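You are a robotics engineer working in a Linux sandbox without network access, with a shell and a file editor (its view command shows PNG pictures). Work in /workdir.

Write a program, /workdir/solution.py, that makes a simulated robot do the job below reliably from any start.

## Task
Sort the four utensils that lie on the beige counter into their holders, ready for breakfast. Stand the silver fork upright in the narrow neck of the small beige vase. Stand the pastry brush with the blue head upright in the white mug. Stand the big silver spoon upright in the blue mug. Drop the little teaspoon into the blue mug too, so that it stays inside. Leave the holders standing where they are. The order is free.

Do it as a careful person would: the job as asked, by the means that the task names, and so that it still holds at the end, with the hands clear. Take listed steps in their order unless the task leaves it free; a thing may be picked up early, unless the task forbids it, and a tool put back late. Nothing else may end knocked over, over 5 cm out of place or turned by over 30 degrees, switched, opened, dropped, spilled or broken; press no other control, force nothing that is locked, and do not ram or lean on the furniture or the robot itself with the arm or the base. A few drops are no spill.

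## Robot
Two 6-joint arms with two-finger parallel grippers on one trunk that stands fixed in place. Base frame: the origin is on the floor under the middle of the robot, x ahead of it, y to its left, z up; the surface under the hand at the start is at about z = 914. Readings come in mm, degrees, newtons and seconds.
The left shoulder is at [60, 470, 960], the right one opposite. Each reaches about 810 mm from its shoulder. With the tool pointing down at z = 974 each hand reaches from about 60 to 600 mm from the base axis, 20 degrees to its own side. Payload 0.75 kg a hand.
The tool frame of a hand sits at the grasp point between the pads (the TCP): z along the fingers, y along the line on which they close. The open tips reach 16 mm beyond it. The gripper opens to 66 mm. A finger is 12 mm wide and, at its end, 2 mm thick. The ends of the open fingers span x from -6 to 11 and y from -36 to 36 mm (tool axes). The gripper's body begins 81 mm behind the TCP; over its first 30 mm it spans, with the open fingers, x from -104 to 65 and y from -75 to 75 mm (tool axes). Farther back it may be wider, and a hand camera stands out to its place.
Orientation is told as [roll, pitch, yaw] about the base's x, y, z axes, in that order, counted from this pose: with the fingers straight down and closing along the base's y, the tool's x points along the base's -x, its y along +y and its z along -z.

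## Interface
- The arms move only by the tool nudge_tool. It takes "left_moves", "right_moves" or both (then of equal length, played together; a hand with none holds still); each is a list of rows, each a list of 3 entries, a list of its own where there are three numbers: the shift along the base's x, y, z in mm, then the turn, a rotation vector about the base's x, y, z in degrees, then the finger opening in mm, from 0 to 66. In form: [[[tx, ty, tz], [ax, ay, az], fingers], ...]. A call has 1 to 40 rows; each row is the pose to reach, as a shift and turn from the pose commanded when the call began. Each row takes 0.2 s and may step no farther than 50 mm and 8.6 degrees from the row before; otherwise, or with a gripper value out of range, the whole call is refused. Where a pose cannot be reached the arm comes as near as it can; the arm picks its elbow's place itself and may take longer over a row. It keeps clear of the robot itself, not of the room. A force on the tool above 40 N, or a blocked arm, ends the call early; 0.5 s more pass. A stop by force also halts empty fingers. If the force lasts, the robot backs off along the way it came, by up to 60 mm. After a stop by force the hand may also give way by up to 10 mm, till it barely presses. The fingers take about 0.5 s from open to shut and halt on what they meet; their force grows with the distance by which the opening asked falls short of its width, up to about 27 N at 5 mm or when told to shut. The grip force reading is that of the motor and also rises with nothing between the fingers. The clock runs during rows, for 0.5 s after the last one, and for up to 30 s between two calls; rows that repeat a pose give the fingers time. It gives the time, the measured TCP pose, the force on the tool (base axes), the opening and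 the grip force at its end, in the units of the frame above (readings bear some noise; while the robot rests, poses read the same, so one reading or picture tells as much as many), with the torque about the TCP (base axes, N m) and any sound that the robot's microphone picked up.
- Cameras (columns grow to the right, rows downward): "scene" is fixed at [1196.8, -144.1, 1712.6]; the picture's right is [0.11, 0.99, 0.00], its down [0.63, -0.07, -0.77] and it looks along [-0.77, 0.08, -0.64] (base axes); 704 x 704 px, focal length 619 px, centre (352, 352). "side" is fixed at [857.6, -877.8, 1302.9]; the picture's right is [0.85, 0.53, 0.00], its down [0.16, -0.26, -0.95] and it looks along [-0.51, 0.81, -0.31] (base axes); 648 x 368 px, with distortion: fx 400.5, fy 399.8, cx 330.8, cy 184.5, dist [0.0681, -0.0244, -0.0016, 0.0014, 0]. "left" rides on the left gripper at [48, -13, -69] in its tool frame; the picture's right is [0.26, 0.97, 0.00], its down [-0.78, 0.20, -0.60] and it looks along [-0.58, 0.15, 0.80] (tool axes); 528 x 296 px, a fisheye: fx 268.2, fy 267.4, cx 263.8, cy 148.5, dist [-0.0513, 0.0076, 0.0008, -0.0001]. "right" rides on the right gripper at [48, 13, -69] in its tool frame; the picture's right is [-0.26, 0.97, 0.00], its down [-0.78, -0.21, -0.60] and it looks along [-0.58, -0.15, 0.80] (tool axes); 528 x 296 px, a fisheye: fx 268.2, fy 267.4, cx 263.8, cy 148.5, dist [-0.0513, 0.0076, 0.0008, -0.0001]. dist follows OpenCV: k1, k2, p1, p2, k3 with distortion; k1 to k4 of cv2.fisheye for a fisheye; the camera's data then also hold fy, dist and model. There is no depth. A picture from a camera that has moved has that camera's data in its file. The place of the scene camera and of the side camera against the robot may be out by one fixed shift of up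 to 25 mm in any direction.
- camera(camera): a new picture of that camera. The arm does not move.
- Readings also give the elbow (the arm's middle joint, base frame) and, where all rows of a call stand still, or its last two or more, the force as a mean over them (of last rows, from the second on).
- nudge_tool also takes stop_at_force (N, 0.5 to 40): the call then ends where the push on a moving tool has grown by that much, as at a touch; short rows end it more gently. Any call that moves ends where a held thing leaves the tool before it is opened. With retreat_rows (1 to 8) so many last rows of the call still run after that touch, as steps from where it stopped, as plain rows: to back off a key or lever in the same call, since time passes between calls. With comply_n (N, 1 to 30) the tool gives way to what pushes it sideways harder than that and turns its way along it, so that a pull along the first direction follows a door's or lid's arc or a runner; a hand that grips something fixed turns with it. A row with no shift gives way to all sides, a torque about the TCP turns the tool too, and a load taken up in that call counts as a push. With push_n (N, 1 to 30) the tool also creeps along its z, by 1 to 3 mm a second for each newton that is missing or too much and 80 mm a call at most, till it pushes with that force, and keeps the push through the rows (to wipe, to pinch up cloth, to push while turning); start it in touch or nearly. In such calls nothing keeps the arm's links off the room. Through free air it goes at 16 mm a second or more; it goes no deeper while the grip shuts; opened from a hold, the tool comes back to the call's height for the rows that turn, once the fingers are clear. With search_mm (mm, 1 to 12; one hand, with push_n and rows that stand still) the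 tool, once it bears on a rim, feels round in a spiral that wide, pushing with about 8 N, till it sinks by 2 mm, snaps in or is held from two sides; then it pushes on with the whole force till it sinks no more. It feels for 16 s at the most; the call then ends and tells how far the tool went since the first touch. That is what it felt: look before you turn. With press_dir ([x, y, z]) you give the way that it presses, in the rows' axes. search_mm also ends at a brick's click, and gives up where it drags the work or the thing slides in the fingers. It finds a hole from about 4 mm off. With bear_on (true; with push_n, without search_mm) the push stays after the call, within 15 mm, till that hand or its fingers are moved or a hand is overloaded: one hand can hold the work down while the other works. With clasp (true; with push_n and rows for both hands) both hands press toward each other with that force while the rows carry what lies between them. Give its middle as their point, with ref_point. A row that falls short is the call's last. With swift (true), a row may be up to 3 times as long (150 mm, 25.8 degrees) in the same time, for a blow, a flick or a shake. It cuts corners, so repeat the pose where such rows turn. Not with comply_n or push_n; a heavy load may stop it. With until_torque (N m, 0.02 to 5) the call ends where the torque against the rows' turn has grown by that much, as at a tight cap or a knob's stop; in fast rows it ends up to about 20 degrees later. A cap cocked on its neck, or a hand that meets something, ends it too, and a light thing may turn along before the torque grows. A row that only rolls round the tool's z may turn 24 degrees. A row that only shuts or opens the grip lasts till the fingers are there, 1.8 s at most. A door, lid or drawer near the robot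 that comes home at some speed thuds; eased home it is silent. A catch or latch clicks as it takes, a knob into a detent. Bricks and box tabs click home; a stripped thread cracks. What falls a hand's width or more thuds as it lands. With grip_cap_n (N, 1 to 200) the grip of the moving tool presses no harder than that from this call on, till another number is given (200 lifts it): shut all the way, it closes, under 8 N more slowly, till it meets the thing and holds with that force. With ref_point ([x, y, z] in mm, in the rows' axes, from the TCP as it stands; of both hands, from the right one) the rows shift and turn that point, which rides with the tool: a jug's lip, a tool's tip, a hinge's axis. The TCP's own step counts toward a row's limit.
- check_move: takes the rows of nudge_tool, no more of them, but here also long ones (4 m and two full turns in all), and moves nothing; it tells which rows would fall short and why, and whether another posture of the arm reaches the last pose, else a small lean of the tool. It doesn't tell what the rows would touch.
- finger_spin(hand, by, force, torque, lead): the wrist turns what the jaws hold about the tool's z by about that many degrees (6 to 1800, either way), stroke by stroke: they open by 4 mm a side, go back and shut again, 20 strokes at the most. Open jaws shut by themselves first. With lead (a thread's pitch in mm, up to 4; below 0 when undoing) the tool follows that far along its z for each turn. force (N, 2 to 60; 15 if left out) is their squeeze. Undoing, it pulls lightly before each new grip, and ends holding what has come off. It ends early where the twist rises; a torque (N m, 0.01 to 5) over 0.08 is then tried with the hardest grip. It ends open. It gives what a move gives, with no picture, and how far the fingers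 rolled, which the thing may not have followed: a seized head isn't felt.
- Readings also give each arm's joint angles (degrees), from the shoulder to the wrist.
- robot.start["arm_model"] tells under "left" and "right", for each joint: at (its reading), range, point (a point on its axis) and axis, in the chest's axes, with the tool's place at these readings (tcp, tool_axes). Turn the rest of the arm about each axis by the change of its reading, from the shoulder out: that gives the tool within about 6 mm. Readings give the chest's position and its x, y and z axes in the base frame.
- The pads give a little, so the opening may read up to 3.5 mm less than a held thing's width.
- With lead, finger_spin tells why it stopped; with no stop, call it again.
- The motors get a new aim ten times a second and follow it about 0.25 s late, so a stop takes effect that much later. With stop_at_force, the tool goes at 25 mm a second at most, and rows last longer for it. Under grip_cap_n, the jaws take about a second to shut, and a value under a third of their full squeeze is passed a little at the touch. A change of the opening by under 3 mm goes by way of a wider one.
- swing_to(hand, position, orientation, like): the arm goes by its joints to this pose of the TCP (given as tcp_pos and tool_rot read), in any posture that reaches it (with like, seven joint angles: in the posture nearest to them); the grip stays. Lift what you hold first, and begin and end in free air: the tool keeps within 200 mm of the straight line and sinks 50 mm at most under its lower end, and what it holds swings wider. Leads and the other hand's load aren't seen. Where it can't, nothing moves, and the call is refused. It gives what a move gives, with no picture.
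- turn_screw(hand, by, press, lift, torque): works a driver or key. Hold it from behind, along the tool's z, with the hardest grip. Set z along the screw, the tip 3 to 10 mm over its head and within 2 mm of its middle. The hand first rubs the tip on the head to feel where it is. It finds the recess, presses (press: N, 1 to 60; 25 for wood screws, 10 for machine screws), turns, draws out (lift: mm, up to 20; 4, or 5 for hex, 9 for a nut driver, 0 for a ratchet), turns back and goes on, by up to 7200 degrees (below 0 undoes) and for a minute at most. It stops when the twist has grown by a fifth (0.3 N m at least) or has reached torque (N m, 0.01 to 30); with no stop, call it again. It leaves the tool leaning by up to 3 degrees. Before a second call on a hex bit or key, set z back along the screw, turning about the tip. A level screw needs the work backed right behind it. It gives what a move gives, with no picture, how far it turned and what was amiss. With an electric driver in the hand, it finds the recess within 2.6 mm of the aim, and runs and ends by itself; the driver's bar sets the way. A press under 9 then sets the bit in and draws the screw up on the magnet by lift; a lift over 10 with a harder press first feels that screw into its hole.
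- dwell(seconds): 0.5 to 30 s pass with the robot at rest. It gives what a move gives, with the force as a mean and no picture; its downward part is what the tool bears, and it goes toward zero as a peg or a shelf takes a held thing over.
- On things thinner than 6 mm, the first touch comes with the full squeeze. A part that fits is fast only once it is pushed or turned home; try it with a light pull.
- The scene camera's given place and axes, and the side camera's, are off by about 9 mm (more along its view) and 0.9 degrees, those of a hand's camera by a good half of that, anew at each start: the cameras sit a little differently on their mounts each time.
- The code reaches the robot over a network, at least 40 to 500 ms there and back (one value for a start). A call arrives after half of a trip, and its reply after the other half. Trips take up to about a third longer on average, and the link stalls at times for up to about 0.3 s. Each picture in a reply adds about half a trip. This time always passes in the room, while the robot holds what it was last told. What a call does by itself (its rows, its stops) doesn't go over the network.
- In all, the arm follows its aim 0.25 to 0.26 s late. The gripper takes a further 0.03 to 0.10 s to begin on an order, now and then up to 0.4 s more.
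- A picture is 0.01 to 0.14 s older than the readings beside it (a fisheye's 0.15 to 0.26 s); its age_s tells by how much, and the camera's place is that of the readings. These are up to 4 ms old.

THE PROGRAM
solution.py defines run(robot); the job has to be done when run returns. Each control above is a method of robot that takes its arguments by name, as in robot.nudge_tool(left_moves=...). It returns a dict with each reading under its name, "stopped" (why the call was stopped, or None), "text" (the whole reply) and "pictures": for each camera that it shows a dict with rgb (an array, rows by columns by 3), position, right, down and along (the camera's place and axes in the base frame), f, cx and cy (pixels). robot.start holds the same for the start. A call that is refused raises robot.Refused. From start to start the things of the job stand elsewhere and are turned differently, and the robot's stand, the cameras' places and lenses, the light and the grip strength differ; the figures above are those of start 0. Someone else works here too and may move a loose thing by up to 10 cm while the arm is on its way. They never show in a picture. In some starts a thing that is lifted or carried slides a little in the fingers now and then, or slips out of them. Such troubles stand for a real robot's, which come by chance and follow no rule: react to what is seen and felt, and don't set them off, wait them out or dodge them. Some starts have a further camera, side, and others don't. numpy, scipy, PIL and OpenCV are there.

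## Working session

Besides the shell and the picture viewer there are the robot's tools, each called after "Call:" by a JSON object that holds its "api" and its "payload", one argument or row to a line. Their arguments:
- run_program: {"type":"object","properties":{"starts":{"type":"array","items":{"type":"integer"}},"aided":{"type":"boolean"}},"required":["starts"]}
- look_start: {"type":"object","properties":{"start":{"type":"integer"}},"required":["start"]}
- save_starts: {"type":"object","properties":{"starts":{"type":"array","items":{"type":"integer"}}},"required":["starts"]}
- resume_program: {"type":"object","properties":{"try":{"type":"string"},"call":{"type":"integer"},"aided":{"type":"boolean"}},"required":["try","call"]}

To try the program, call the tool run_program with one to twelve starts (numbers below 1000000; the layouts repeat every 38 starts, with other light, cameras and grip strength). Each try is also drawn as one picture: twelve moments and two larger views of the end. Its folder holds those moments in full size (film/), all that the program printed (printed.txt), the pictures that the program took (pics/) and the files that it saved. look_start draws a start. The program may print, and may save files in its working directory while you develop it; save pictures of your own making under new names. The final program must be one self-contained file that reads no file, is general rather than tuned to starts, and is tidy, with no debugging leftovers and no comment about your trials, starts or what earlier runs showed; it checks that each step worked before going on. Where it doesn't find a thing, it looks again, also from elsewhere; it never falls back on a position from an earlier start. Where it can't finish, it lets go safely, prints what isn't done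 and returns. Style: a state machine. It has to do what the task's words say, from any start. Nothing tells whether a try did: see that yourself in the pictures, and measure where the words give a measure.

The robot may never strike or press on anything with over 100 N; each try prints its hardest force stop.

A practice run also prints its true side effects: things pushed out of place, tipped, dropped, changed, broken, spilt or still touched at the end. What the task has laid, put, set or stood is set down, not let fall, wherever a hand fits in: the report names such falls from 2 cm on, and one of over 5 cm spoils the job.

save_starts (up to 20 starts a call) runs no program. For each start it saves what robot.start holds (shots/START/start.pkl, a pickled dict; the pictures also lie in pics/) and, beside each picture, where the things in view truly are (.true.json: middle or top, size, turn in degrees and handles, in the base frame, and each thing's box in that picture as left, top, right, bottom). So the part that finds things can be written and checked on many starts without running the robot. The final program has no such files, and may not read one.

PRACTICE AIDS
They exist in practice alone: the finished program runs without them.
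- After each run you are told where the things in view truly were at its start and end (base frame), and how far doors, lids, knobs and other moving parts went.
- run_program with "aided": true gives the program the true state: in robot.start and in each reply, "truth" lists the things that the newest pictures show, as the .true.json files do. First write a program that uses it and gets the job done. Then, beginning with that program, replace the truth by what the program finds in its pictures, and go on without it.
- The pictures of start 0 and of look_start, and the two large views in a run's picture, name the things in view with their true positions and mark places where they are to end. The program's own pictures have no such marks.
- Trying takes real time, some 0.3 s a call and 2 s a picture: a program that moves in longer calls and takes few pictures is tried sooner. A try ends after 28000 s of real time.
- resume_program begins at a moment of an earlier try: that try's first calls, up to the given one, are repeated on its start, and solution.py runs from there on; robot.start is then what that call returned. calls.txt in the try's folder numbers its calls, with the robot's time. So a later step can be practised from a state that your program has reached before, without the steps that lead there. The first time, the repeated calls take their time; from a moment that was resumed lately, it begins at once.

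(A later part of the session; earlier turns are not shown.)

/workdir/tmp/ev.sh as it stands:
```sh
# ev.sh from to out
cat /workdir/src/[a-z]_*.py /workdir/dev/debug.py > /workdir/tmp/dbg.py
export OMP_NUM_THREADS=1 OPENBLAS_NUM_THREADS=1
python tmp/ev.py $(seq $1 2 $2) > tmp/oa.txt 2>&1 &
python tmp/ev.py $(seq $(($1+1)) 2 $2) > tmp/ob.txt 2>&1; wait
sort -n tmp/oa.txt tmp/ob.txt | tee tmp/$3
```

```bash
cd /workdir && sed -n 1,330p src/g_job.py
```

```text
# ------------------------------------------------------------------- the job

SURVEY = np.array([[46, 30, 38, -59, 96, -147], [25, 28, 37, 45, 66, 78], [38, 11, 62, 10, 47, 131],
                   [-1, 9, 56, 41, 87, 94], [9, -14, 107, 60, 59, 117]], float)
MIRROR = np.array([-1, 1, 1, -1, 1, -1])
CLEAR_HOLDER, CLEAR_LYING, CLEAR_HELD, CLEAR_STANDING = 0.32, 0.44, 0.25, 0.3
FAMILIAR = 0.72  # a thing that is where it was expected need only be this part as clear
LEEWAY = 5.0  # a plan is kept while it oversteps its margins by less than this
MOST_LEAN = {"brush": 24.0, "spoon": 27.0}  # a mug is wide enough to let these slide to more of a slant
EASY_REACH = 620.0
MOST_VISITS, MOST_SEARCHES, MOST_RETAKES = 15, 4, 3


class Job:
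    """A state machine: each state is a method that returns the next state."""

    def __init__(self, robot):
        self.body, self.table = Body(robot), Table()
        self.name = self.hand = self.held = self.option = None
        self.visits, self.searches, self.misses, self.reviewed = Counter(), Counter(), 0, False
        self.stances = {name: all_stances(name, self.table)[:, 0] for name in UTENSILS}
        self.unseen, self.tumbled, self.abandoned = set(), set(), set()

    def run(self):
        state = self.survey
        while state:
            self.visits[state.__name__, self.name] += 1
            stuck = self.visits[state.__name__, self.name] > MOST_VISITS
            if stuck and state not in (self.choose, self.inspect, self.search):
                state = self.give_up
            try:
                state = state()
            except Halted as reason:
                print(f"Interrupted in {state.__name__}: {reason}")
                state = self.recover

    # ---- moving

    def obstacles(self, hand):
        other = [self.body.balls(OTHER[hand])]
        if self.held is not None and hand != self.hand:
            other.append(placed(self.body.tool(self.hand) @ self.held, UTENSILS[self.name].balls))
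        return self.table.obstacles(robot=other)

    def travel(self, hand, goal):
        on_tool, edge = hand_balls(max(self.body.width(hand), self.body.arms[hand].opening)), 0.0
        if self.held is not None and hand == self.hand:
            on_tool = np.concatenate([on_tool, placed(self.held, UTENSILS[self.name].balls)])
            edge = self.table.edge + 80
        for _ in range(3):
            way = plan_path(hand, self.body.joints(hand), goal, on_tool, self.obstacles(hand), edge)
            if way is not None:
                return self.body.glide({hand: way})
        raise Halted("no clear way")

    def go_home(self, *hands):
        for hand in hands:
            if abs(self.body.joints(hand) - HOME).max() > 8:
                self.travel(hand, HOME)

    def look_at(self, hand, targets, dislike):
        """Bring a free hand's camera to where it sees the targets; False if there is no such place."""
        self.body.arms[hand].opening = WIDE
        camera = self.body.calibration.camera_on_tool(hand)
        goal = plan_look(hand, camera, targets, self.obstacles(hand), dislike)
        if goal is not None:
            self.travel(hand, goal)
        return goal is not None

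    def look_from_side(self, hand, targets, across):
        """Bring a free hand's camera to see the targets from a little above, and at a slant to a direction."""
        self.look_at(hand, targets, lambda outward, distance: ((distance - 250) / 150) ** 2
                     + ((abs(outward @ across) - 0.75) / 0.3) ** 2 + ((outward[:, 2] - 0.35) / 0.3) ** 2)

    def look_at_standing(self, hand, name):
        shape, pose = UTENSILS[name], self.table.standing[name]
        self.look_from_side(hand, pose.apply(shape.spine(shape.length * np.array([0.75, 1.0]))), pose.R[:, 2])

    # ---- seeing

    def around(self, place, reach, step):
        return Chart(step, (max(place[0] - reach, self.table.edge + 15), place[1] - reach), place[:2] + reach)

    def whole_counter(self, step):
        return Chart(step, (self.table.edge + 15, -750.0), (930.0, 750.0))

    def place(self, name):
        """Where the utensil's holder stands."""
        return self.table.holders[UTENSILS[name].holder]

    def remoteness(self, name):
        """How far the utensil's holder is beyond easy reach; such holders come first, while little is in the way."""
        return max(0.0, min(norm(self.place(name) - shoulder) for shoulder in SHOULDER.values()) - EASY_REACH)

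    def not_standing(self):
        """The utensils that haven't been seen to stand in their holders."""
        return [name for name in UTENSILS if name not in self.table.standing or name in self.unseen]

    def slanting(self):
        """The utensils that are in their holders, but not upright."""
        return [name for name, most in MOST_LEAN.items()
                if name not in self.not_standing() and self.stances[name][1] > most]

    def note_holder(self, name, place, views):
        """Record where a holder stands; True if that is news."""
        table, before = self.table, self.table.holders.get(name)
        table.holders[name] = place
        for utensil in table.standing:
            if UTENSILS[utensil].holder == name and before is not None:
                table.standing[utensil] = table.standing[utensil].shifted(place - before)
        moved = before is None or norm(place - before) > 12
        if moved and HOLDERS[name] is MUG:
            table.handles[name] = find_handle(views, place, table.solids())
        return moved

    def track_holders(self, views):
        """Bring the holders' places up to date; gives the names of those seen and of those that moved."""
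        seen, moved = set(), set()
        for name, place in list(self.table.holders.items()):
            solids, least = self.table.solids(name), FAMILIAR * CLEAR_HOLDER
            found = fit_holder(name, views, place[:2], solids)
            if found.quality < CLEAR_HOLDER and found.seen > 0.4:
                elsewhere = find_holder(name, views, self.around(place, 170, 2.0), solids)
                if elsewhere.quality > CLEAR_HOLDER and self.table.has_room(name, elsewhere.pose.p):
                    found = elsewhere
            if found.quality > least and found.seen > 0.4:
                seen.add(name)
                if self.note_holder(name, found.pose.p, views):
                    moved.add(name)
        return seen, moved

    def find_missing(self, views):
        table = self.table
        for name in HOLDERS:
            if name not in table.holders:
                found = find_holder(name, views, self.whole_counter(2.0), table.solids())
                if found.quality > CLEAR_HOLDER and table.has_room(name, found.pose.p):
                    self.note_holder(name, found.pose.p, views)
        names = [name for name in self.not_standing() if name not in table.lying]
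        if names:
            found = find_lying(names, views, self.whole_counter(3.0), table.solids(), table.lying, self.tumbled)
            for name in names:
                if found[name].quality > CLEAR_LYING and found[name].seen > 0.7:
                    table.lying[name] = found[name].pose

    def see_lying(self, views):
        """Measure the utensil where it was last seen; tells how clearly it is there."""
        name, lying = self.name, self.table.lying[self.name]
        roll = nearest_rest(UTENSILS[name], lying.R)
        found = fit_lying(name, views, place_of(name, lying), self.table.solids(), roll)
        if found.quality > FAMILIAR * CLEAR_LYING:
            self.table.lying[self.name] = found.pose
        return found.quality

    def see_held(self, views):
        """Measure how the utensil sits in the fingers now; False if it isn't seen."""
        name, tool, favour = self.name, self.body.tool(self.hand), {0: 0.08}
        if (self.body.width(self.hand) < 1.4 * UTENSILS[name].thickness) == (abs(self.held.R[1, 1]) > 0.7):
            favour = {0: 0.0, -90: 0.0, 90: 0.0}
        if self.visits["grasp", name] + self.visits["retake", name] > 1:
            favour[180] = 0.0
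        place, solids = self.place(name), self.table.solids(UTENSILS[name].holder)
        fits = {roll: fit_held(name, views, tool, rolled(name, self.held, roll), place, solids) for roll in favour}
        found = fits[max(fits, key=lambda roll: fits[roll].quality + favour[roll])]
        if found.quality > CLEAR_HELD:
            self.held = found.pose
        return found.quality > CLEAR_HELD

    def see_standing(self, name, views):
        """Note whether the utensil stands in its holder, unless the views don't tell."""
        solids = self.table.solids(name, UTENSILS[name].holder)
        found = fit_standing(name, views, self.place(name), solids, self.stances[name])
        if found.seen > 0.4 and found.quality > CLEAR_STANDING:
            self.table.standing[name], self.stances[name] = found.pose, found.values
            self.table.lying.pop(name, None)
            self.unseen.discard(name)
        elif found.seen > 0.4 and found.quality < FAMILIAR * CLEAR_STANDING:
            self.unseen.add(name)

    # ---- states

    def survey(self):
        """Look at the counter from several postures, which also calibrates arms and cameras."""
        body = self.body
        views = [body.view(camera, body.robot.start["pictures"][camera]) for camera in ("scene", *HANDS)]
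        self.table.edge = counter_edge(views[0])
        body.calibration.set_reference(views.pop(0))
        for right, left in zip(SURVEY, np.roll(SURVEY, 2, 0) * MIRROR):
            body.glide({"right": right[None], "left": left[None]})
            views += body.look(*HANDS)
        body.glide({hand: HOME[None] for hand in HANDS})
        views += body.look("scene")
        body.learn(views)
        self.table.edge = counter_edge(views[-1])
        self.find_missing(views)
        return self.choose

    def choose(self):
        """Look for what is missing, put right what slants, or take the next utensil that can be picked."""
        table, self.name = self.table, None
        left = [name for name in self.not_standing() if name not in self.abandoned]
        missing = {shape.holder for shape in UTENSILS.values()} - set(table.holders) | set(left) - set(table.lying)
        if any(self.searches[name] < MOST_SEARCHES for name in missing):
            self.tumbled.update(name for name in missing if self.searches[name])
            self.searches.update(missing)
            return self.inspect if self.unseen else self.search
        for name in self.slanting():
            alone = [UTENSILS[other].holder for other in table.standing].count(UTENSILS[name].holder) == 1
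            if alone and name not in self.abandoned and self.visits["retake", name] < MOST_RETAKES:
                self.name = name
                return self.retake
        ready = [name for name in left if name in table.lying and UTENSILS[name].holder in table.holders]
        for name in sorted(ready, key=self.remoteness, reverse=True):
            if name == "spoon" and "teaspoon" in left:
                table.hindrance[name] = hindrance(name, "teaspoon", table)
            pick = plan_pick(name, table.lying[name], table, retries=max(0, self.visits["approach", name] - 1))
            if pick.cost < NEVER:
                self.name, self.hand, self.option = name, pick.hand, pick.option
                return self.approach
        return self.report if self.reviewed else self.review

    def inspect(self):
        """Look from the side at each utensil that should stand in its holder but wasn't seen there."""
        self.go_home(*HANDS)
        for name, hand in itertools.product(sorted(self.unseen), HANDS):
            if name in self.unseen:
                self.look_at_standing(hand, name)
                views = self.body.look("scene", hand)
                self.track_holders(views)
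                self.see_standing(name, views)
                self.go_home(hand)
        return self.search if self.unseen else self.choose

    def search(self):
        """Look over the counter from new places for whatever isn't found."""
        self.go_home(*HANDS)
        views = self.body.look("scene")
        for hand in HANDS:
            for y in (40.0, 330.0):
                spot = on_counter(CHANCES.normal([520.0, y * SIDE[hand]], 50.0))
                if self.look_at(hand, spot[None], lambda outward, far: abs(far - 400) / 100 - 3 * outward[:, 2]):
                    views += self.body.look(hand)
            self.go_home(hand)
        self.body.learn(views)
        self.track_holders(views)
        self.find_missing(views)
        return self.choose

    def take(self, hand, pose):
        """Note that the hand has shut on the utensil, which was at this pose; the pads centre it."""
        held = self.body.tool(hand).inverse() @ pose
        self.hand, self.held = hand, held.shifted(between_pads(self.name, held) * [0, -1, 0])

    def pick_pose(self):
        return pick_poses(self.name, self.table.lying[self.name], self.option[:, None])[0]

    def approach(self):
        """Hover over the utensil and make sure that it and the holders are still where they were."""
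        body, table, name, hand = self.body, self.table, self.name, self.hand
        self.reviewed = False
        self.go_home(OTHER[hand])
        body.arms[hand].opening = AJAR
        self.travel(hand, inverse(hand, above(hand, self.pick_pose(), 80.0)))
        views = body.look("scene", hand)
        body.learn(views)
        _, moved = self.track_holders(views)
        before, quality = table.lying[name], self.see_lying(views)
        others = {other: pose for other, pose in table.lying.items() if other != name}
        nearby = self.around(place_of(name, before), 220, 3.0)
        found = find_lying([name], views, nearby, table.solids(), others, self.tumbled)[name]
        if found.quality > max(CLEAR_LYING, quality + 0.05):
            table.lying[name] = found.pose
        elif quality < FAMILIAR * CLEAR_LYING:
            del table.lying[name]
            return self.choose
        cost = pick_costs(hand, name, table.lying[name], self.option[:, None], table.obstacles(name), LEEWAY)[1][0]
        if moved or cost >= NEVER or norm(table.lying[name].p - before.p) > 15:
            return self.choose
        return self.grasp

    def grasp(self):
        """Look once more from just above, go down astride the utensil, shut and lift."""
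        body, table, name, hand = self.body, self.table, self.name, self.hand
        body.reach(hand, above(hand, self.pick_pose(), 28.0), 4.0, 2)
        views, planned = body.look("scene", hand), self.pick_pose()
        there, pose = self.see_lying(views) > FAMILIAR * CLEAR_LYING, self.pick_pose()
        if not there or norm(pose.p - planned.p) > 15 or self.track_holders(views[:1])[1]:
            body.reach(hand, above(hand, planned, 80.0), 10.0, 2)
            return self.approach
        body.arms[hand].opening = 2 * float(UTENSILS[name].half_width(self.option[0])) + 20
        body.touch_down(hand, pose, 2.2 + abs(self.option[2]) / 8)
        body.grip(hand, 0.0)
        self.tumbled.add(name)
        if not body.holds(hand):
            body.grip(hand, AJAR)
            body.reach(hand, above(hand, pose, 80.0), 10.0, 2)
            return self.approach
        self.take(hand, table.lying.pop(name))
        table.standing.pop(name, None)
        self.unseen.discard(name)
        self.searches[name] = 0
        body.reach(hand, above(hand, pose, 30.0), 10.0, 1)
        body.reach(hand, above(hand, pose, 80.0), 10.0, 2)
        return self.route

    def route(self):
        """Decide how the utensil in the fingers gets to its holder."""
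        name, hand = self.name, self.hand
        if not self.body.holds(hand):
            return self.recover
        if name in self.abandoned:
            return self.set_down
        stances = all_stances(name, self.table)
        cost = stand_costs(hand, name, self.table, self.held, stances)
        if cost.min() < NEVER:
            postures = inverse(hand, stand_poses(name, self.place(name), self.held, stances)[0])
            self.stances[name] = stances[:, np.argmin(cost + abs(postures - self.body.joints(hand)).sum(1) / 1500)]
            return self.carry
        if self.held.inverse().p[0] < UTENSILS[name].neck - 38:
            return self.hand_over
        return self.set_down

    def hand_over(self):
        """Pass the utensil in the air to the other hand, which takes it by the neck."""
        body, name, giver, taker = self.body, self.name, self.hand, OTHER[self.hand]
        shape = UTENSILS[name]
        plan = plan_handover(giver, name, self.held, self.table, body.joints(giver))
        if plan is None:
```

```bash
cd /workdir && sed -n 330,560p src/g_job.py; cat tmp/ev.py
```

```text
        if plan is None:
            return self.set_down
        giving, grip = plan
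        self.travel(giver, inverse(giver, giving))
        body.arms[taker].opening = AJAR

        def taking():
            return body.tool(giver) @ self.held @ grip.inverse()

        self.travel(taker, inverse(taker, withdrawn(taking(), 70.0)))
        for distance in (70.0, 30.0):
            body.reach(taker, withdrawn(taking(), distance), 4.0, 2)
            if not self.see_held(body.look("scene", taker)) or self.held.inverse().p[0] > shape.neck - 28:
                body.reach(taker, withdrawn(taking(), 70.0), 10.0, 1)
                return self.set_down
        for _ in range(3):
            body.reach(taker, taking(), 2.5, 3)
            body.relax(taker)
            body.grip(taker, 0.0)
            if body.width(taker) < 2 * shape.half_width(shape.neck) + 2.0:
                break
            body.grip(taker, AJAR)
            self.held = self.held.shifted(-6 * self.held.R[:, 0])
        if not body.holds(taker):
            body.grip(taker, AJAR)
            body.reach(taker, withdrawn(taking(), 70.0), 10.0, 1)
            return self.set_down
        body.relax(giver)
        self.take(taker, body.tool(giver) @ self.held)
        body.grip(giver, AJAR)
        body.reach(giver, withdrawn(body.tool(giver), 70.0), 10.0, 1)
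        self.go_home(giver)
        return self.route

    def set_down(self):
        """Lay the utensil on a free spot, to pick it anew."""
        body, name, hand = self.body, self.name, self.hand
        self.go_home(OTHER[hand])
        pose, lying = plan_set_down(hand, name, self.held, self.table)
        self.travel(hand, inverse(hand, above(hand, pose, 80.0)))
        body.touch_down(hand, pose)
        body.relax(hand)
        body.grip(hand, AJAR)
        self.table.lying[name], self.held = lying, None
        body.reach(hand, above(hand, pose, 80.0), 10.0, 2)
        return self.choose

    def stand_pose(self, rise):
        """The tool's pose with the utensil's foot so far over the holder's floor."""
        return stand_poses(self.name, self.place(self.name), self.held, self.stances[self.name][:, None], rise)[0][0]

    def carry(self):
        """Bring the utensil upright over its holder."""
        name, hand = self.name, self.hand
        self.go_home(OTHER[hand])
        goals = [inverse(hand, self.stand_pose(hover_rise(name) + extra)) for extra in (45.0, 30.0, 15.0, 0.0)]
        self.travel(hand, next((goal for goal in goals if strain(goal) < NEVER), goals[-1]))
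        return self.watch

    def watch(self):
        """Bring the other hand's camera to where it sees the utensil and the holder's mouth."""
        tool = self.body.tool(self.hand)
        foot = tool.point(self.held.p)
        self.look_from_side(OTHER[self.hand], np.array([foot - 50 * UP, foot, tool.p + 25 * UP]), tool.R[:, 1])
        return self.aim

    def sight_line_up(self):
        """Look at utensil and holder; True if both are seen."""
        views = self.body.look("scene", OTHER[self.hand])
        seen, _ = self.track_holders(views)
        return self.see_held(views) and UTENSILS[self.name].holder in seen

    def off_line(self, rise):
        """How far the tool is beside or turned from where it should be, with the stance eased if need be."""
        changes = choices((0, -6, 6), (0, -2, 3), (0, -12, 12), (0,))
        stances = self.stances[self.name][:, None] + changes
        cost = stand_costs(self.hand, self.name, self.table, self.held, stances, LEEWAY) + 2 * (changes != 0).sum(0)
        if cost.min() >= NEVER:
            return NEVER
        self.stances[self.name] = stances[:, cost.argmin()]
        wanted, tool = self.stand_pose(rise), self.body.tool(self.hand)
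        return max(norm((wanted.p - tool.p)[:2]), 1.5 * norm(turn_vector(wanted.R @ tool.R.T)))

    def aim(self):
        """Line the utensil's foot up with the holder's mouth."""
        body, top = self.body, hover_rise(self.name)
        if not body.holds(self.hand):
            return self.recover
        if not self.sight_line_up():
            self.misses += 1
            return self.watch if self.misses % 3 else self.set_down
        if self.off_line(top) > 45 or body.gap_to_other(self.hand, self.stand_pose(top)) < 20:
            return self.route
        body.reach(self.hand, self.stand_pose(top), 4.0, 3)
        return self.lower

    def lower(self):
        """Go down into the holder, and check on the way that the foot is inside."""
        body, hand, top = self.body, self.hand, hover_rise(self.name)
        stages = ((top - 15, 3.0, True), (top - 17, 3.0, False), (top - 45, 4.0, False), (30.0, 3.0, True))
        for rise, tolerance, check in stages:
            body.reach(hand, self.stand_pose(rise), tolerance, 3)
            if check and (not self.sight_line_up() and rise > 30 or self.off_line(rise) > 16):
                body.reach(hand, body.tool(hand).shifted((top - rise) * UP), 10.0, 2)
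                return self.aim
        body.touch_down(hand, self.stand_pose(0.0))
        if body.tool(hand).p[2] > self.stand_pose(0.0).p[2] + 18:
            body.relax(hand)
            return self.recover
        return self.release

    def release(self):
        """Let the utensil settle between barely parted fingers, then open them and back off."""
        body, name, hand = self.body, self.name, self.hand
        self.table.standing[name], self.held = leaning(name, self.place(name), self.stances[name]), None
        self.unseen.add(name)
        body.relax(hand)
        body.grip(hand, body.width(hand) + 6.0)
        body.grip(hand, AJAR)
        body.reach(hand, backed_off(body.tool(hand), 50.0), 10.0, 2)
        return self.verify

    def verify(self):
        """See that the utensil stands in its holder."""
        views = self.body.look("scene", *HANDS)
        self.track_holders(views)
        self.see_standing(self.name, views)
        return self.choose

    def retake(self):
        """Take a slanting utensil by its neck and draw it out of its holder, to stand it anew."""
        body, table, name = self.body, self.table, self.name
        plan, before = plan_retake(name, table), table.standing[name]
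        if plan is None:
            return self.choose
        hand, planned, grip = plan
        self.reviewed, pose = False, planned
        self.go_home(*HANDS)
        body.arms[hand].opening = AJAR
        self.travel(hand, inverse(hand, withdrawn(pose, 70.0)))
        self.look_at_standing(OTHER[hand], name)
        for distance, cameras in ((35.0, HANDS), (0.0, [hand])):
            views = body.look("scene", *cameras)
            self.track_holders(views)
            self.see_standing(name, views)
            self.go_home(OTHER[hand])
            pose = following(planned, before, table.standing[name])
            if name not in self.slanting() or pose.distance(planned) > 20:
                body.reach(hand, withdrawn(planned, 70.0), 10.0, 1)
                return self.choose
            body.reach(hand, withdrawn(pose, distance), 2.5, 3)
        body.relax(hand)
        body.grip(hand, 0.0)
        if not body.holds(hand):
            body.grip(hand, AJAR)
            body.reach(hand, withdrawn(pose, 70.0), 10.0, 1)
            return self.verify
        self.hand, self.held = hand, grip
        for pose in drawn_out(body.tool(hand), table.standing.pop(name)):
            body.reach(hand, pose, 10.0, 2)
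        return self.route

    def foot_over_holder(self):
        """How high the held utensil's foot is over its holder's rim; infinite if it is beside the holder."""
        holder = HOLDERS[UTENSILS[self.name].holder]
        foot = self.body.tool(self.hand).point(self.held.p) - self.place(self.name)
        return foot[2] - holder.height if norm(foot[:2]) < holder.radius else np.inf

    def recover(self):
        """After a stop or a slip: get clear, and go on with the utensil if it is still in the fingers."""
        body = self.body
        if self.held is not None:
            body.grip(self.hand, 0.0)
            height = self.foot_over_holder()
            if not body.holds(self.hand):
                if height < 80:
                    return self.release
                self.held = None
            elif height < 15:
                body.reach(self.hand, body.tool(self.hand).shifted((20 - height) * UP), 10.0, 2)
        for hand in HANDS:
            if self.held is None or hand != self.hand:
                body.grip(hand, AJAR)
            tool = body.tool(hand)
            if headroom(placed(tool, hand_balls(AJAR))) < 60:
                body.reach(hand, above(hand, tool, 60.0), 15.0, 1)
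        if self.held is not None:
            return self.route
        return self.choose if self.table.holders else self.survey

    def give_up(self):
        """Leave what has failed too often; a utensil in the fingers is laid on the counter."""
        if self.name is None or self.name in self.abandoned:
            return self.report
        self.abandoned.add(self.name)
        self.visits.clear()
        return self.choose if self.held is None else self.set_down

    def review(self):
        """With both hands clear, see that everything still stands in its holder."""
        self.go_home(*HANDS)
        views = self.body.look("scene", *HANDS)
        self.track_holders(views)
        for name in self.table.standing:
            self.see_standing(name, views)
        self.reviewed = True
        return self.choose

    def report(self):
        for name in self.not_standing():
            print(f"Not done: the {name} is not seen in the {UTENSILS[name].holder}.")
        for name in self.slanting():
            print(f"The {name} is in the {UTENSILS[name].holder}, but seems to slant.")


def run(robot):
    Job(robot).run()
# dry runs: how tight are the placements?
import sys; sys.argv, args = sys.argv[:1], sys.argv[1:]
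exec(open('/workdir/tmp/fake.py').read())
import io
_out=open('/dev/null','w')
notes=[]
def _rel(job):
    n=job.name; t=job.table; st=job.stances[n][:,None]; pl=job.place(n)
    others=[placed(p,UTENSILS[m].balls) for m,p in t.standing.items() if m!=n]
    c=stand_costs(job.hand,n,t,job.held,st,5.)[0]
    s='%s:%s az%d/%d c%.1f'%(n[:2],job.hand[0].upper(),st[0,0],st[2,0],c)
    if others:
        ob=Obstacles(np.array([TRUNK]),np.concatenate(others)); tool=job.stand_pose(0.)
        fg=min(float(ob.gap(placed(tool.shifted(z*UP),hand_balls(o)))) for z in range(0,120,15) for o in (0.,23.,46.))
        own=float(ob.gap(np.concatenate([placed(descending(n,pl,st,r),UTENSILS[n].balls) for r in (0,30,60)],1))[0])
        if n=='teaspoon' or fg<15: s+=' fing%.0f'%fg
        if n=='teaspoon' or own<15: s+=' own%.0f'%own
        if n=='teaspoon': s+=' drop%.0f'%stand_poses(n,pl,job.held,st)[1][0]
    notes.append(s+' |')
_wrap(Job,'release',before=_rel)
for s_,l_ in (('hand_over','H'),('set_down','SET'),('give_up','GIVEUP'),('recover','rec')): _wrap(Job,s_,before=lambda j,l_=l_:notes.append(l_))
_F=Fake.__init__
def init(s,i):
    _F(s,i%38)
    if i>=38:
        rng=np.random.default_rng(i)
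        while True:
            n=rng.choice(['blue mug','blue mug','white mug','vase']); p=s.T.holders[n]+rng.uniform(50,100)*heading(rng.uniform(0,360))
            t=Table(holders={n:p},handles={k:v for k,v in s.T.handles.items() if k==n})
            if all(norm(p-q)>95 for m,q in s.T.holders.items() if m!=n) and 320<p[0]<710 and all(t.obstacles().gap(placed(Pose(q.p,q.R),UTENSILS[m].balls))>15 for m,q in s.T.lying.items()): break
        s.T.holders[n]=p; notes.append('%s->%s'%(n[:2],p[:2].round().astype(int)))
Fake.__init__=init
for i in args:
    notes.clear(); LOG.clear(); t0=time.process_time()
    try: dry(int(i))
    except Exception: notes.append(traceback.format_exc()[-600:])
    j=JOB[0]; _print(i,'MISSING %s'%j.not_standing() if j.not_standing() else '',j.body.robot.n,'%.0fs'%(time.process_time()-t0),' '.join(notes),flush=True)
```

```bash
cd /workdir && bash tmp/ev.sh 38 75 out2.txt | cut -c1-260
```

```text
Interrupted in carry: the arm fell short
Interrupted in carry: the arm fell short
Interrupted in carry: the arm fell short
38  113 12s bl->[402 -39] fo:R az240/0 c0.4 | br:R az250/0 c0.0 | H sp:R az90/0 c0.0 | te:L az260/270 c3.3 fing29 own-6 drop5 |
39  119 11s va->[664 183] H fo:L az320/0 c0.3 | br:R az120/180 c0.0 | sp:L az110/0 c0.0 | te:L az270/270 c3.3 fing26 own-6 drop4 |
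40  134 21s wh->[ 420 -116] H fo:L az300/0 c0.4 | br:R az120/180 c0.0 | SET sp:L az80/0 c0.0 | te:L az220/0 c2.6 fing27 own-7 drop8 |
41  108 10s wh->[483  49] fo:R az320/270 c3.6 | br:R az80/180 c0.0 | sp:L az60/0 c0.5 | te:L az210/0 c2.5 fing57 own-6 drop5 |
42  120 10s va->[612  79] H fo:L az310/0 c0.4 | rec br:R az170/0 c0.5 | sp:L az100/0 c0.0 | te:L az250/270 c3.4 fing17 own-7 drop5 |
43  105 11s wh->[447 -83] fo:R az240/0 c0.5 | br:R az330/180 c0.0 | sp:L az90/0 c0.0 | te:L az270/270 c3.3 fing32 own-6 drop5 |
44  106 10s wh->[327  20] fo:R az270/0 c0.3 | br:R az300/0 c0.0 | sp:L az100/0 c0.0 | te:L az250/270 c3.3 fing20 own-7 drop0 |
45  118 12s va->[677  49] H fo:L az120/180 c0.9 | br:L az140/0 c0.2 | sp:L az90/0 c0.0 | te:L az270/270 c3.3 fing33 own-6 drop5 |
46  112 11s wh->[421  -3] fo:R az260/0 c0.4 | br:R az170/0 c0.0 | sp:L az90/0 c0.0 | te:L az240/270 c3.4 fing23 own-7 drop4 |
47  119 10s bl->[448 163] H fo:L az310/0 c0.6 | br:R az260/0 c0.0 | sp:L az80/0 c0.0 | te:L az220/0 c2.6 fing48 own-7 drop8 |
48  107 11s bl->[472 -51] fo:R az250/0 c0.4 | br:R az270/0 c0.0 | sp:L az80/0 c0.0 | te:L az240/270 c3.3 fing28 own-6 drop1 |
49  118 10s wh->[462  36] H fo:L az350/0 c0.5 | br:R az170/0 c0.2 | sp:L az100/0 c0.0 | te:L az270/270 c3.3 fing30 own-6 drop4 |
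50  105 13s bl->[331  59] fo:R az280/0 c0.4 | br:R az290/0 c0.0 | sp:L az70/0 c0.0 | te:L az250/270 c3.2 fing33 own-6 drop3 |
51  120 11s bl->[456 149] fo:R az240/0 c0.4 | br:R az300/0 c0.0 | H sp:R az210/180 c10.3 | te:L az60/0 c2.4 fing56 own-6 drop8 |
52  105 11s va->[636  -7] fo:R az240/0 c0.4 | br:R az150/0 c0.0 | sp:L az60/0 c0.1 | te:L az200/0 c2.9 fing13 own-7 drop13 |
53  106 11s va->[513 102] fo:R az210/0 c0.4 | br:R az290/0 c0.0 | sp:L az180/0 c0.4 | te:L az0/90 c3.2 fing32 own-6 drop5 |
54  109 8s bl->[547  11] sp:L az100/0 c0.0 | te:L az250/270 c3.4 fing22 own-7 drop5 | fo:R az260/0 c0.3 | br:R az270/0 c0.0 |
55  116 12s va->[649 126] H fo:L az330/0 c0.5 | br:R az280/0 c0.0 | sp:L az80/0 c0.0 | te:L az220/0 c2.7 fing50 own-7 drop5 |
56  106 8s bl->[553  99] fo:R az240/0 c0.4 | br:R az120/180 c0.0 | sp:L az200/0 c0.0 | te:L az70/0 c3.8 fing39 own-8 drop12 |
57  107 9s bl->[536 -28] fo:R az250/0 c0.3 | sp:L az110/0 c0.0 | te:L az250/270 c3.8 fing18 own-7 drop5 | br:R az270/0 c0.0 |
58  108 11s bl->[367  53] fo:R az270/0 c0.4 | br:R az280/0 c0.0 | sp:L az70/0 c0.0 | te:L az210/0 c2.6 fing50 own-7 drop6 |
59  109 10s wh->[522 -21] fo:R az240/0 c0.3 | br:R az190/0 c0.0 | sp:L az100/0 c0.0 | te:L az270/270 c3.3 fing30 own-6 drop4 |
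60  105 13s va->[565 -15] fo:R az260/0 c0.3 | br:R az100/180 c0.0 | sp:L az50/0 c0.1 | te:L az240/270 c3.3 fing18 own-6 drop5 |
61  105 12s va->[580  82] fo:R az240/0 c0.8 | br:R az180/0 c0.0 | sp:L az80/0 c0.0 | te:L az270/270 c3.3 fing33 own-6 drop5 |
62  127 10s bl->[487 -71] fo:R az250/0 c0.4 | br:R az160/0 c0.0 | H sp:R az90/0 c0.4 | H te:R az290/180 c3.2 fing37 own-4 drop12 |
63  115 9s bl->[322 265] fo:R az240/0 c0.4 | rec br:R az190/0 c0.1 | sp:L az80/0 c0.0 | te:L az220/0 c2.6 fing51 own-7 drop5 |
64  137 17s wh->[ 493 -249] H sp:R az250/180 c11.0 | te:L az150/0 c4.4 fing32 own-8 drop9 | fo:R az250/0 c0.6 | H SET br:R az160/0 c0.0 |
65  114 9s bl->[549  42] fo:R az240/0 c0.4 | sp:L az90/0 c0.0 | H te:R az260/180 c3.2 fing53 own-4 drop15 | br:R az180/0 c0.0 |
66  122 11s va->[700  77] H fo:L az130/180 c0.9 | br:R az280/0 c0.0 | sp:L az80/0 c0.7 | te:L az260/270 c3.2 fing32 own-6 drop5 |
67  106 11s wh->[413 -50] fo:R az250/0 c0.4 | br:R az280/0 c0.0 | sp:L az100/0 c0.0 | te:L az280/270 c3.8 fing30 own-6 drop8 |
68  107 11s wh->[353 -94] fo:R az260/0 c0.4 | br:R az290/0 c0.0 | sp:L az80/0 c0.5 | te:L az250/270 c3.3 fing32 own-6 drop4 |
69  107 9s va->[665   2] fo:R az240/0 c0.4 | br:R az10/180 c0.0 | sp:L az70/0 c0.0 | te:L az210/0 c2.7 fing52 own-7 drop5 |
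70  127 12s wh->[598 -22] H fo:L az130/180 c1.0 | br:R az250/0 c0.0 | sp:L az200/0 c0.0 | H te:R az340/90 c4.1 fing14 own-7 drop9 |
71  105 10s va->[644 -12] fo:R az240/0 c0.4 | br:R az290/0 c0.0 | sp:L az80/0 c0.0 | te:L az260/270 c3.3 fing32 own-6 drop5 |
72  137 11s va->[673 121] H fo:L az120/180 c0.9 | H br:L az160/180 c0.0 | sp:L az80/0 c0.0 | H te:R az220/180 c3.5 fing25 own-5 drop17 |
73  185 21s va->[590  75] SET SET SET SET H fo:L az300/0 c0.4 | br:R az130/0 c0.1 | sp:L az80/0 c0.0 | te:L az250/270 c3.3 fing18 own-6 drop5 |
74  119 9s bl->[518   3] fo:R az260/0 c0.4 | rec sp:L az80/0 c0.0 | te:L az250/270 c3.3 fing30 own-6 drop5 | H br:L az150/180 c0.0 |
75  116 12s wh->[ 553 -127] fo:R az250/0 c0.4 | br:R az280/0 c0.0 | H sp:R az80/0 c0.0 | te:L az250/270 c3.3 fing30 own-6 drop5 |
```

```bash
cd /workdir && cat src/f_body.py; cat src/c_shapes.py
```

```text
# -------------------------------------------------------------------- motion

# Each joint sags by its load and sticks by its friction: (per metre of lever, fixed), in degrees.
SAG = np.array([[0.0, 1.2, 0.0, 4.0, 2.5, 0.0], [0.0, 0.0, 0.35, 0.0, 0.0, 0.0]])
FRICTION = np.array([[0.0, 0.5, 0.0, 1.8, 0.0, 0.0], [0.15, 0.47, 0.4, 0.1, 0.2, 0.17]])
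MOST_TRIM = 1.3  # degrees
MOST_SHORT = 25.0  # mm
SHOULDER_STIFFNESS = 1.9e5  # N mm per radian


def lag(hand, q, sense):
    """How far the soft joints rest from their command, after a move in the given sense."""
    elbow, wrist, forearm = arm_joints(hand, q)
    hand_lever = 110 * forward(hand, q).R[..., 2]
    weight = np.cross(hand_lever, -UP)
    levers = np.zeros(q.shape)
    levers[..., 1] = ((elbow + 2 * wrist + hand_lever - 3 * SHOULDER[hand]) * heading(q[..., 0])).sum(-1)
    levers[..., 3] = (weight * forearm[..., 0]).sum(-1)
    levers[..., 4] = (weight * (forearm @ about(0, q[..., 3]))[..., 1]).sum(-1)
    levers /= 1000
    return SAG[0] * levers + SAG[1] - sense * (FRICTION[0] * abs(levers) + FRICTION[1])


def row_sizes(poses, step, angle):
    """The steps between poses, in units of the longest that is allowed."""
    turned = norm(turn_vector(poses.R[1:] @ np.swapaxes(poses.R[:-1], -1, -2)))
    return np.maximum(norm(np.diff(poses.p, axis=0)) / step, turned / angle)


class Arm:
    """One arm's command, and what is known of how its joints follow it."""

    def __init__(self, hand, reading):
        self.hand, self.opening, self.full_squeeze = hand, WIDE, np.inf
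        self.reset(reading)

    def reset(self, reading):
        self.q = inverse(self.hand, read_pose(reading, self.hand))
        self.sense, self.trim, self.glides = np.zeros(6), np.zeros(6), 0
        self.command = forward(self.hand, self.q - lag(self.hand, self.q, 0.0))

    def rows(self, aims, step):
        """Commands that take the joints through the aims, slowly at the ends of each leg."""
        here, rows = self.q, [inverse(self.hand, self.command)]
        for aim in aims:
            need = max(20 * row_sizes(forward(self.hand, np.linspace(here, aim, 21)), step, 7.0).max(),
                       abs(aim - here).max() / 9)
            count = int(need) + (3 if need > 1 else 1)
            speed = np.minimum(np.minimum(np.arange(count), np.arange(count)[::-1]) + 1, 3)
            q = here + (np.cumsum(speed) / speed.sum())[:, None] * (aim - here)
            self.sense = np.where(abs(aim - here) > 0.15, np.sign(aim - here), self.sense)
            rows.extend(q - lag(self.hand, q, self.sense) - self.trim)
            here = aim
        counts = row_sizes(forward(self.hand, np.array(rows)), 42.0, 7.8).astype(int) + 1
        return np.concatenate([np.linspace(a, b, count + 1)[1:] for a, b, count in zip(rows, rows[1:], counts)])

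    def surprise(self):
        return self.q - inverse(self.hand, self.command) - lag(self.hand, self.q, self.sense)

    def learn_trim(self):
        self.trim = np.where(self.sense != 0, np.clip(self.surprise(), -MOST_TRIM, MOST_TRIM), self.trim)

    def learn_command(self):
        """The command is known only by reckoning; a long move in free air shows where it really is."""
        self.glides += 1
        gain = max(0.8 / self.glides, 0.15)
        self.command = forward(self.hand, inverse(self.hand, self.command) + gain * self.surprise())
        self.learn_trim()


class Body:
    """The robot's arms and cameras, with all poses corrected by the calibration."""

    def __init__(self, robot):
        self.robot, self.reading = robot, robot.start
        self.calibration = Calibration(robot.start)
        self.arms = {hand: Arm(hand, robot.start) for hand in HANDS}

    def joints(self, hand):
        return self.arms[hand].q + self.calibration.offsets(hand)

    def tool(self, hand):
        return forward(hand, self.joints(hand))

    def width(self, hand):
        return self.reading[f"{hand}_grip_width"]

    def squeeze(self, hand):
        return self.reading[f"{hand}_grip_force"]

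    def holds(self, hand):
        """A thing that lies flat between the pads shows only in the grip's force."""
        arm = self.arms[hand]
        return arm.opening == 0 and (self.width(hand) > 0.8 or self.squeeze(hand) > 0.86 * arm.full_squeeze)

    def balls(self, hand):
        return robot_balls(hand, self.joints(hand), hand_balls(self.width(hand)))

    def gap_to_other(self, hand, pose):
        """How far this arm would be from the other one, with its tool at the pose."""
        own, other = robot_balls(hand, inverse(hand, pose), hand_balls(AJAR)), self.balls(OTHER[hand])
        return (cdist(own[:, :3], other[:, :3]) - own[:, 3:] - other[:, 3]).min()

    def view(self, camera, picture):
        view = View(camera, picture)
        view.robot = np.concatenate([self.balls(hand) for hand in HANDS if hand != camera])
        if camera in HANDS:
            view.joints = inverse(camera, view.stated @ self.calibration.mount[camera].inverse())
        view.pose = self.calibration.camera_pose(view)
        return view

    def look(self, *cameras):
        return [self.view(camera, self.robot.camera(camera=camera)["pictures"][camera]) for camera in cameras]

    def learn(self, views):
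        """Improve the calibration by these views, and bring their poses up to date."""
        for view in views:
            if view.name in HANDS:
                self.calibration.learn(view)
        for view in views:
            view.pose = self.calibration.camera_pose(view)

    def play(self, rows):
        """Send each arm through its rows of commanded joint angles, and let it come to rest."""
        arms = [self.arms[hand] for hand in rows]
        count, done = max(map(len, rows.values())) + 2, 0
        poses = {hand: forward(hand, q[np.minimum(np.arange(count), len(q) - 1)]) for hand, q in rows.items()}
        while done < count:
            turns = {arm.hand: turn_vector(poses[arm.hand].R[done:done + 40] @ arm.command.R.T) for arm in arms}
            length = min(int(np.argmax(np.r_[norm(turned) > 165, True])) for turned in turns.values())
            moves = {f"{arm.hand}_moves": [[(p - arm.command.p).tolist(), turned.tolist(), arm.opening] for p, turned
                                           in zip(poses[arm.hand].p[done:], turns[arm.hand][:length])] for arm in arms}
            try:
                self.reading = self.robot.nudge_tool(**moves)
            except self.robot.Refused as refusal:
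                raise Halted(f"refused: {refusal}")
            done += length
            for hand, arm in self.arms.items():
                arm.q = inverse(hand, read_pose(self.reading, hand))
                arm.command = poses[hand][done - 1] if hand in rows else arm.command
            if self.reading["stopped"]:
                for arm in arms:
                    arm.reset(self.reading)
                    if "left the tool" in str(self.reading["stopped"]):
                        arm.full_squeeze = np.inf
                raise Halted(self.reading["stopped"])

    def check_arrival(self, hand, pose):
        """An arm that is far from where it was sent may be pressing on something: let up, and end the move."""
        if norm(self.tool(hand).p - pose.p) > MOST_SHORT:
            self.relax(hand)
            self.arms[hand].reset(self.reading)
            raise Halted("the arm fell short")

    def glide(self, ways):
        """Move through free air, each hand by way of its list of joint angles."""
        far = [hand for hand, way in ways.items() if abs(way[-1] - self.joints(hand)).max() > 20]
        for hand in far:
            self.arms[hand].trim = np.zeros(6)
        self.play({hand: self.arms[hand].rows(way - self.calibration.offsets(hand), 34.0)
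                   for hand, way in ways.items()})
        for hand, way in ways.items():
            self.check_arrival(hand, forward(hand, way[-1]))
        for hand in far:
            self.arms[hand].learn_command()

    def nudge(self, hand, pose):
        """A short, slow move that may end in touch with something."""
        q = inverse(hand, pose)
        if (np.maximum(LOWEST - q, q - HIGHEST) > 9).any() or norm(forward(hand, q).p - pose.p) > 1:
            raise Halted("a pose is out of reach")
        if abs(q - self.joints(hand)).max() > 42:
            raise Halted("a short move would swing the arm")
        self.play({hand: self.arms[hand].rows([q - self.calibration.offsets(hand)], 12.0)})

    def reach(self, hand, pose, tolerance, tries):
        """A short move in free air, repeated till the tool is within the tolerance."""
        for _ in range(tries):
            if self.tool(hand).distance(pose) < tolerance:
                break
            self.nudge(hand, pose)
            self.check_arrival(hand, pose)
            self.arms[hand].learn_trim()

    def touch_down(self, hand, pose, press=0.0):
        """Come down on a pose by the shoulder alone, while friction keeps the other joints on aim; press in newtons."""
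        arm, lever = self.arms[hand], norm((pose.p - SHOULDER[hand])[:2])
        per_mm = np.array([0.0, -np.degrees(1 / lever), 0.0, 0.0, 0.0, 0.0])
        self.reach(hand, forward(hand, inverse(hand, pose) + 14 * per_mm), 2.5, 3)
        for height in (5.0, -2.0 - press * lever ** 2 / SHOULDER_STIFFNESS):
            arm.sense = np.zeros(6)
            self.play({hand: arm.rows([arm.q + (pose.p[2] + height - self.tool(hand).p[2]) * per_mm], 12.0)})
            if height > 0:
                arm.learn_trim()

    def relax(self, hand):
        """Stop pressing on anything."""
        arm = self.arms[hand]
        arm.sense = np.zeros(6)
        self.play({hand: arm.rows([arm.q], 12.0)})

    def grip(self, hand, opening):
        arm = self.arms[hand]
        arm.opening = opening
        self.play({hand: np.tile(inverse(hand, arm.command), (2, 1))})
        if self.width(hand) > 0.8:
            arm.full_squeeze = np.inf if opening else self.squeeze(hand)


# -------------------------------------------------------------------- shapes

def ring(radius, height=0.0, count=24):
    return radius * heading(np.linspace(0, 360, count + 1)) + height * UP


def pieces(line, step):
    """Cuts a line of points into even pieces: their two ends, as an array (2, n, 3)."""
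    run = np.r_[0, np.cumsum(norm(np.diff(line, axis=0)))]
    cuts = np.linspace(0, run[-1], max(2, round(run[-1] / step) + 1))
    points = np.stack([np.interp(cuts, run, line[:, k]) for k in range(3)], -1)
    return np.stack([points[:-1], points[1:]])


class Holder:
    """A round thing that stands on the counter.

    Its rim has the radii `lips`, its profile lists (height, radius), and posts (radius, height) enclose it.
    Inside, it has a floor of some thickness, and `depth` above that floor it is `bore` in radius.
    """

    def __init__(self, height, lips, profile, posts, floor=0.0, depth=0.0, bore=0.0):
        self.height, self.lips, self.posts = height, lips, posts
        self.floor, self.depth, self.bore = floor, depth, bore
        self.profile = np.array(profile, float)
        self.radius = self.profile[:, 1].max()
        self.rim = np.concatenate([pieces(ring(radius, self.height, 48), 7.0) for radius in lips], 1)
        self.body = np.concatenate([ring(radius, height) for height, radius in profile])

    def outline(self, view, place):
        """Pieces of the rim and of the body's silhouette, about the foot's middle."""
        hull = cv2.convexHull(view.project(place + self.body).astype(np.float32), returnPoints=False).ravel()
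        sides = pieces(self.body[np.r_[hull, hull[0]]], 7.0)
        return np.concatenate([self.rim, sides[:, sides[..., 2].max(0) < self.profile[-1, 0] - 1]], 1)


class Utensil:
    """A flat thing with its foot (the end that goes in first) at the origin, its length along x and its face toward z.

    Its sections list (distance from the foot, half width, height when it lies face up, depth of the bowl).
    It is held at the distance `neck`, and can rest on the counter rolled about its length by one of `rests`.
    Its stances in the holder list (lean, roll, cost), see `leaning`.
    """

    def __init__(self, sections, thickness, neck, rests, holder, stances):
        self.sections, self.thickness, self.rests = np.array(sections, float), thickness, np.array(rests, float)
        self.neck, self.holder, self.stances = neck, holder, stances
        s, width, height, belly = self.sections.T
        self.length, edge = s[-1], np.c_[s, width, height]
        self.edge = pieces(np.concatenate([edge, edge[::-1] * [1, -1, 1], edge[:1]]), 6.0)
        self.belly = np.interp(self.edge[..., 0], s, belly)
        self.skin = np.concatenate([self.edge[0], self.spine(s) - belly[:, None] * UP])
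        stations = np.linspace(5, self.length - 8, 14)
        self.balls = np.c_[self.spine(stations), np.clip(self.half_width(stations), 5, 16)]

    def spine(self, s):
        s = np.asarray(s, float)
        return np.stack([s, np.zeros_like(s), np.interp(s, self.sections[:, 0], self.sections[:, 2])], -1)

    def half_width(self, s):
        return np.interp(s, self.sections[:, 0], self.sections[:, 1])

    def outline(self, view, pose):
        """Pieces of the silhouette, in the utensil's own axes."""
        _, aside, up = (view.pose.p - pose.point(self.spine(self.length / 2))) @ pose.R
        s, y, z = np.moveaxis(self.edge, -1, 0)
        lift = -np.sign(y.sum(0) * aside * up)
        wide, deep = abs(y * up) + 1e-6, self.belly * abs(aside) * (lift < 0)
        both = np.hypot(wide, deep)
        return np.stack([s, y * wide / both, z + lift * self.thickness / 2 - self.belly * deep / both], -1)


FORK = np.array([(0, 3, 1.5, 0), (5, 5.3, 1.5, 0), (25, 5.3, 1.8, 0), (60, 4, 6, 0), (95, 2.4, 11.5, 0),
                 (112, 2.7, 12.5, 0), (123, 5.5, 11, 0), (134, 10.5, 7.5, 0), (147, 12.5, 3, 0), (161, 12.5, 3, 0),
                 (178, 12, 10, 0), (195, 11, 21, 0)])
BRUSH = np.array([(0, 3, 4, 0), (3, 7, 4, 0), (9, 8.2, 4, 0), (60, 7.3, 4.5, 0), (90, 7.7, 4.5, 0), (120, 9.5, 4.5, 0),
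                  (147, 13, 5, 0), (147.1, 17, 5.5, 0), (206, 17.5, 5.5, 0)])
SPOON = np.array([(0, 3.3, 14.5, 0), (6, 11, 14.5, 5), (17, 16.5, 14, 10), (32, 19.3, 13.5, 12), (46, 17, 13.5, 10),
                  (55, 12, 14.5, 6), (61, 4.7, 15.5, 1), (68, 2.5, 18, 0), (89, 2.4, 15.5, 0), (129, 4.2, 7, 0),
                  (164, 5, 1.8, 0), (184, 5.5, 1.5, 0), (189, 2.5, 1.5, 0)])
UTENSILS = {
    "fork": Utensil(FORK, 2.5, 106.0, (0, 180, 100, -100), "vase", [(7, 0, 0), (7, 180, 0.5), (7, 90, 2), (7, 270, 2)]),
    "brush": Utensil(BRUSH, 8.0, 124.0, (0, 90), "white mug", [(7, 0, 0), (7, 180, 0), (7, 90, 0.5), (7, 270, 0.5)]),
    "spoon": Utensil(SPOON, 2.5, 130.0, (0, 180), "blue mug", [(14, 0, 0), (9, 180, 10)]),
    "teaspoon": Utensil(0.74 * SPOON, 2.0, 103.0, (0, 180), "blue mug",
                        [(15, 0, 0), (13, 90, 1), (13, 180, 1), (13, 270, 1)]),
}
MUG = Holder(95.0, (34.5, 38.0), [(0, 34), (5, 37.5), (95, 38)], [(39, 95)], 6.0, 89.0, 34.0)
HANDLE = np.array([(46, 0, 80, 9), (62, 0, 75, 9), (70, 0, 58, 9), (66, 0, 40, 9), (50, 0, 24, 9)], float)
HOLDERS = {
    "timer": Holder(50.0, (30.0,), [(0, 27), (5, 30), (50, 30)], [(32, 63)]),
    "blue mug": MUG,
    "white mug": MUG,
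    "vase": Holder(91.0, (17.0, 19.0), [(0, 20), (8, 26.5), (17, 30), (27, 31.3), (42, 28), (58, 22), (70, 16)],
                   [(31, 55), (20, 91)], 4.5, 72.0, 12.5),
}


def leaning(name, place, stance, gap=0.0, rise=0.0):
    """Poses of a utensil that leans in its holder, `gap` from the wall and with its foot `rise` over the floor.

    A stance is (azimuth of the lean, lean, roll); at a roll of 0 the utensil's face is toward the wall.
    """
    shape = UTENSILS[name]
    holder, (azimuth, lean, roll) = HOLDERS[shape.holder], stance[:3]
    foot = shape.spine(0.0)
    R = about(1, lean) @ about(2, roll) @ frame(shape.spine(holder.depth) - foot, UP).T
    out, aside, up = np.moveaxis((shape.skin - foot) @ np.swapaxes(R, -1, -2), -1, 0)
    wall = np.sqrt(np.maximum(holder.bore ** 2 - aside ** 2, 0)) + 2 * np.maximum(up - max(holder.depth - rise, 30), 0)
    shift = (wall - out).min(-1) - shape.thickness / 2 - gap
    R = about(2, azimuth) @ R
    return Pose(place + (holder.floor + rise) * UP + shift[..., None] * heading(azimuth) - R @ foot, R)


# The robot as balls (x, y, z, radius) in the tool's axes; a finger's y counts from its pad.
FINGER = np.array([(0, 1, 12, 4)] + [(side * x, y, z, radius) for side in (-1, 1) for x, y, z, radius in
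                                     [(4, 3, 2, 5), (8, 6, -12, 7), (12, 9, -30, 10), (17, 12, -55, 14)]], float)
PALM = np.array([(x, y, -93, 16) for x in (-9, 9) for y in range(-62, 63, 31)]
                + [(55, 0, -85, 21), (36, 0, -97, 14), (-100, 0, -118, 28), (-78, 0, -130, 28), (-45, 0, -125, 24),
                   (0, 0, -128, 38), (0, 0, -165, 42), (0, 0, -200, 42)], float)
LINK_STEPS = np.linspace(0.0, 0.85, 6)[:, None]


def hand_balls(opening):
    finger = FINGER + [0, opening / 2, 0, 0]
    return np.concatenate([finger, finger * [1, -1, 1, 1], PALM])


def placed(pose, balls):
    centres = pose.apply(balls[:, :3])
    return np.concatenate([centres, np.broadcast_to(balls[:, 3:], centres.shape[:-1] + (1,))], -1)


def arm_balls(hand, q):
    elbow, wrist, _ = arm_joints(hand, q)
    elbow, wrist = elbow[..., None, :], wrist[..., None, :]
    centres = np.concatenate([elbow + LINK_STEPS * (wrist - elbow),
                              elbow + LINK_STEPS[1:] * (SHOULDER[hand] - elbow)], -2)
    return np.concatenate([centres, np.full(centres.shape[:-1] + (1,), 38.0)], -1)


def robot_balls(hand, q, balls_on_tool):
    return np.concatenate([placed(forward(hand, q), balls_on_tool), arm_balls(hand, q)], -2)
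```

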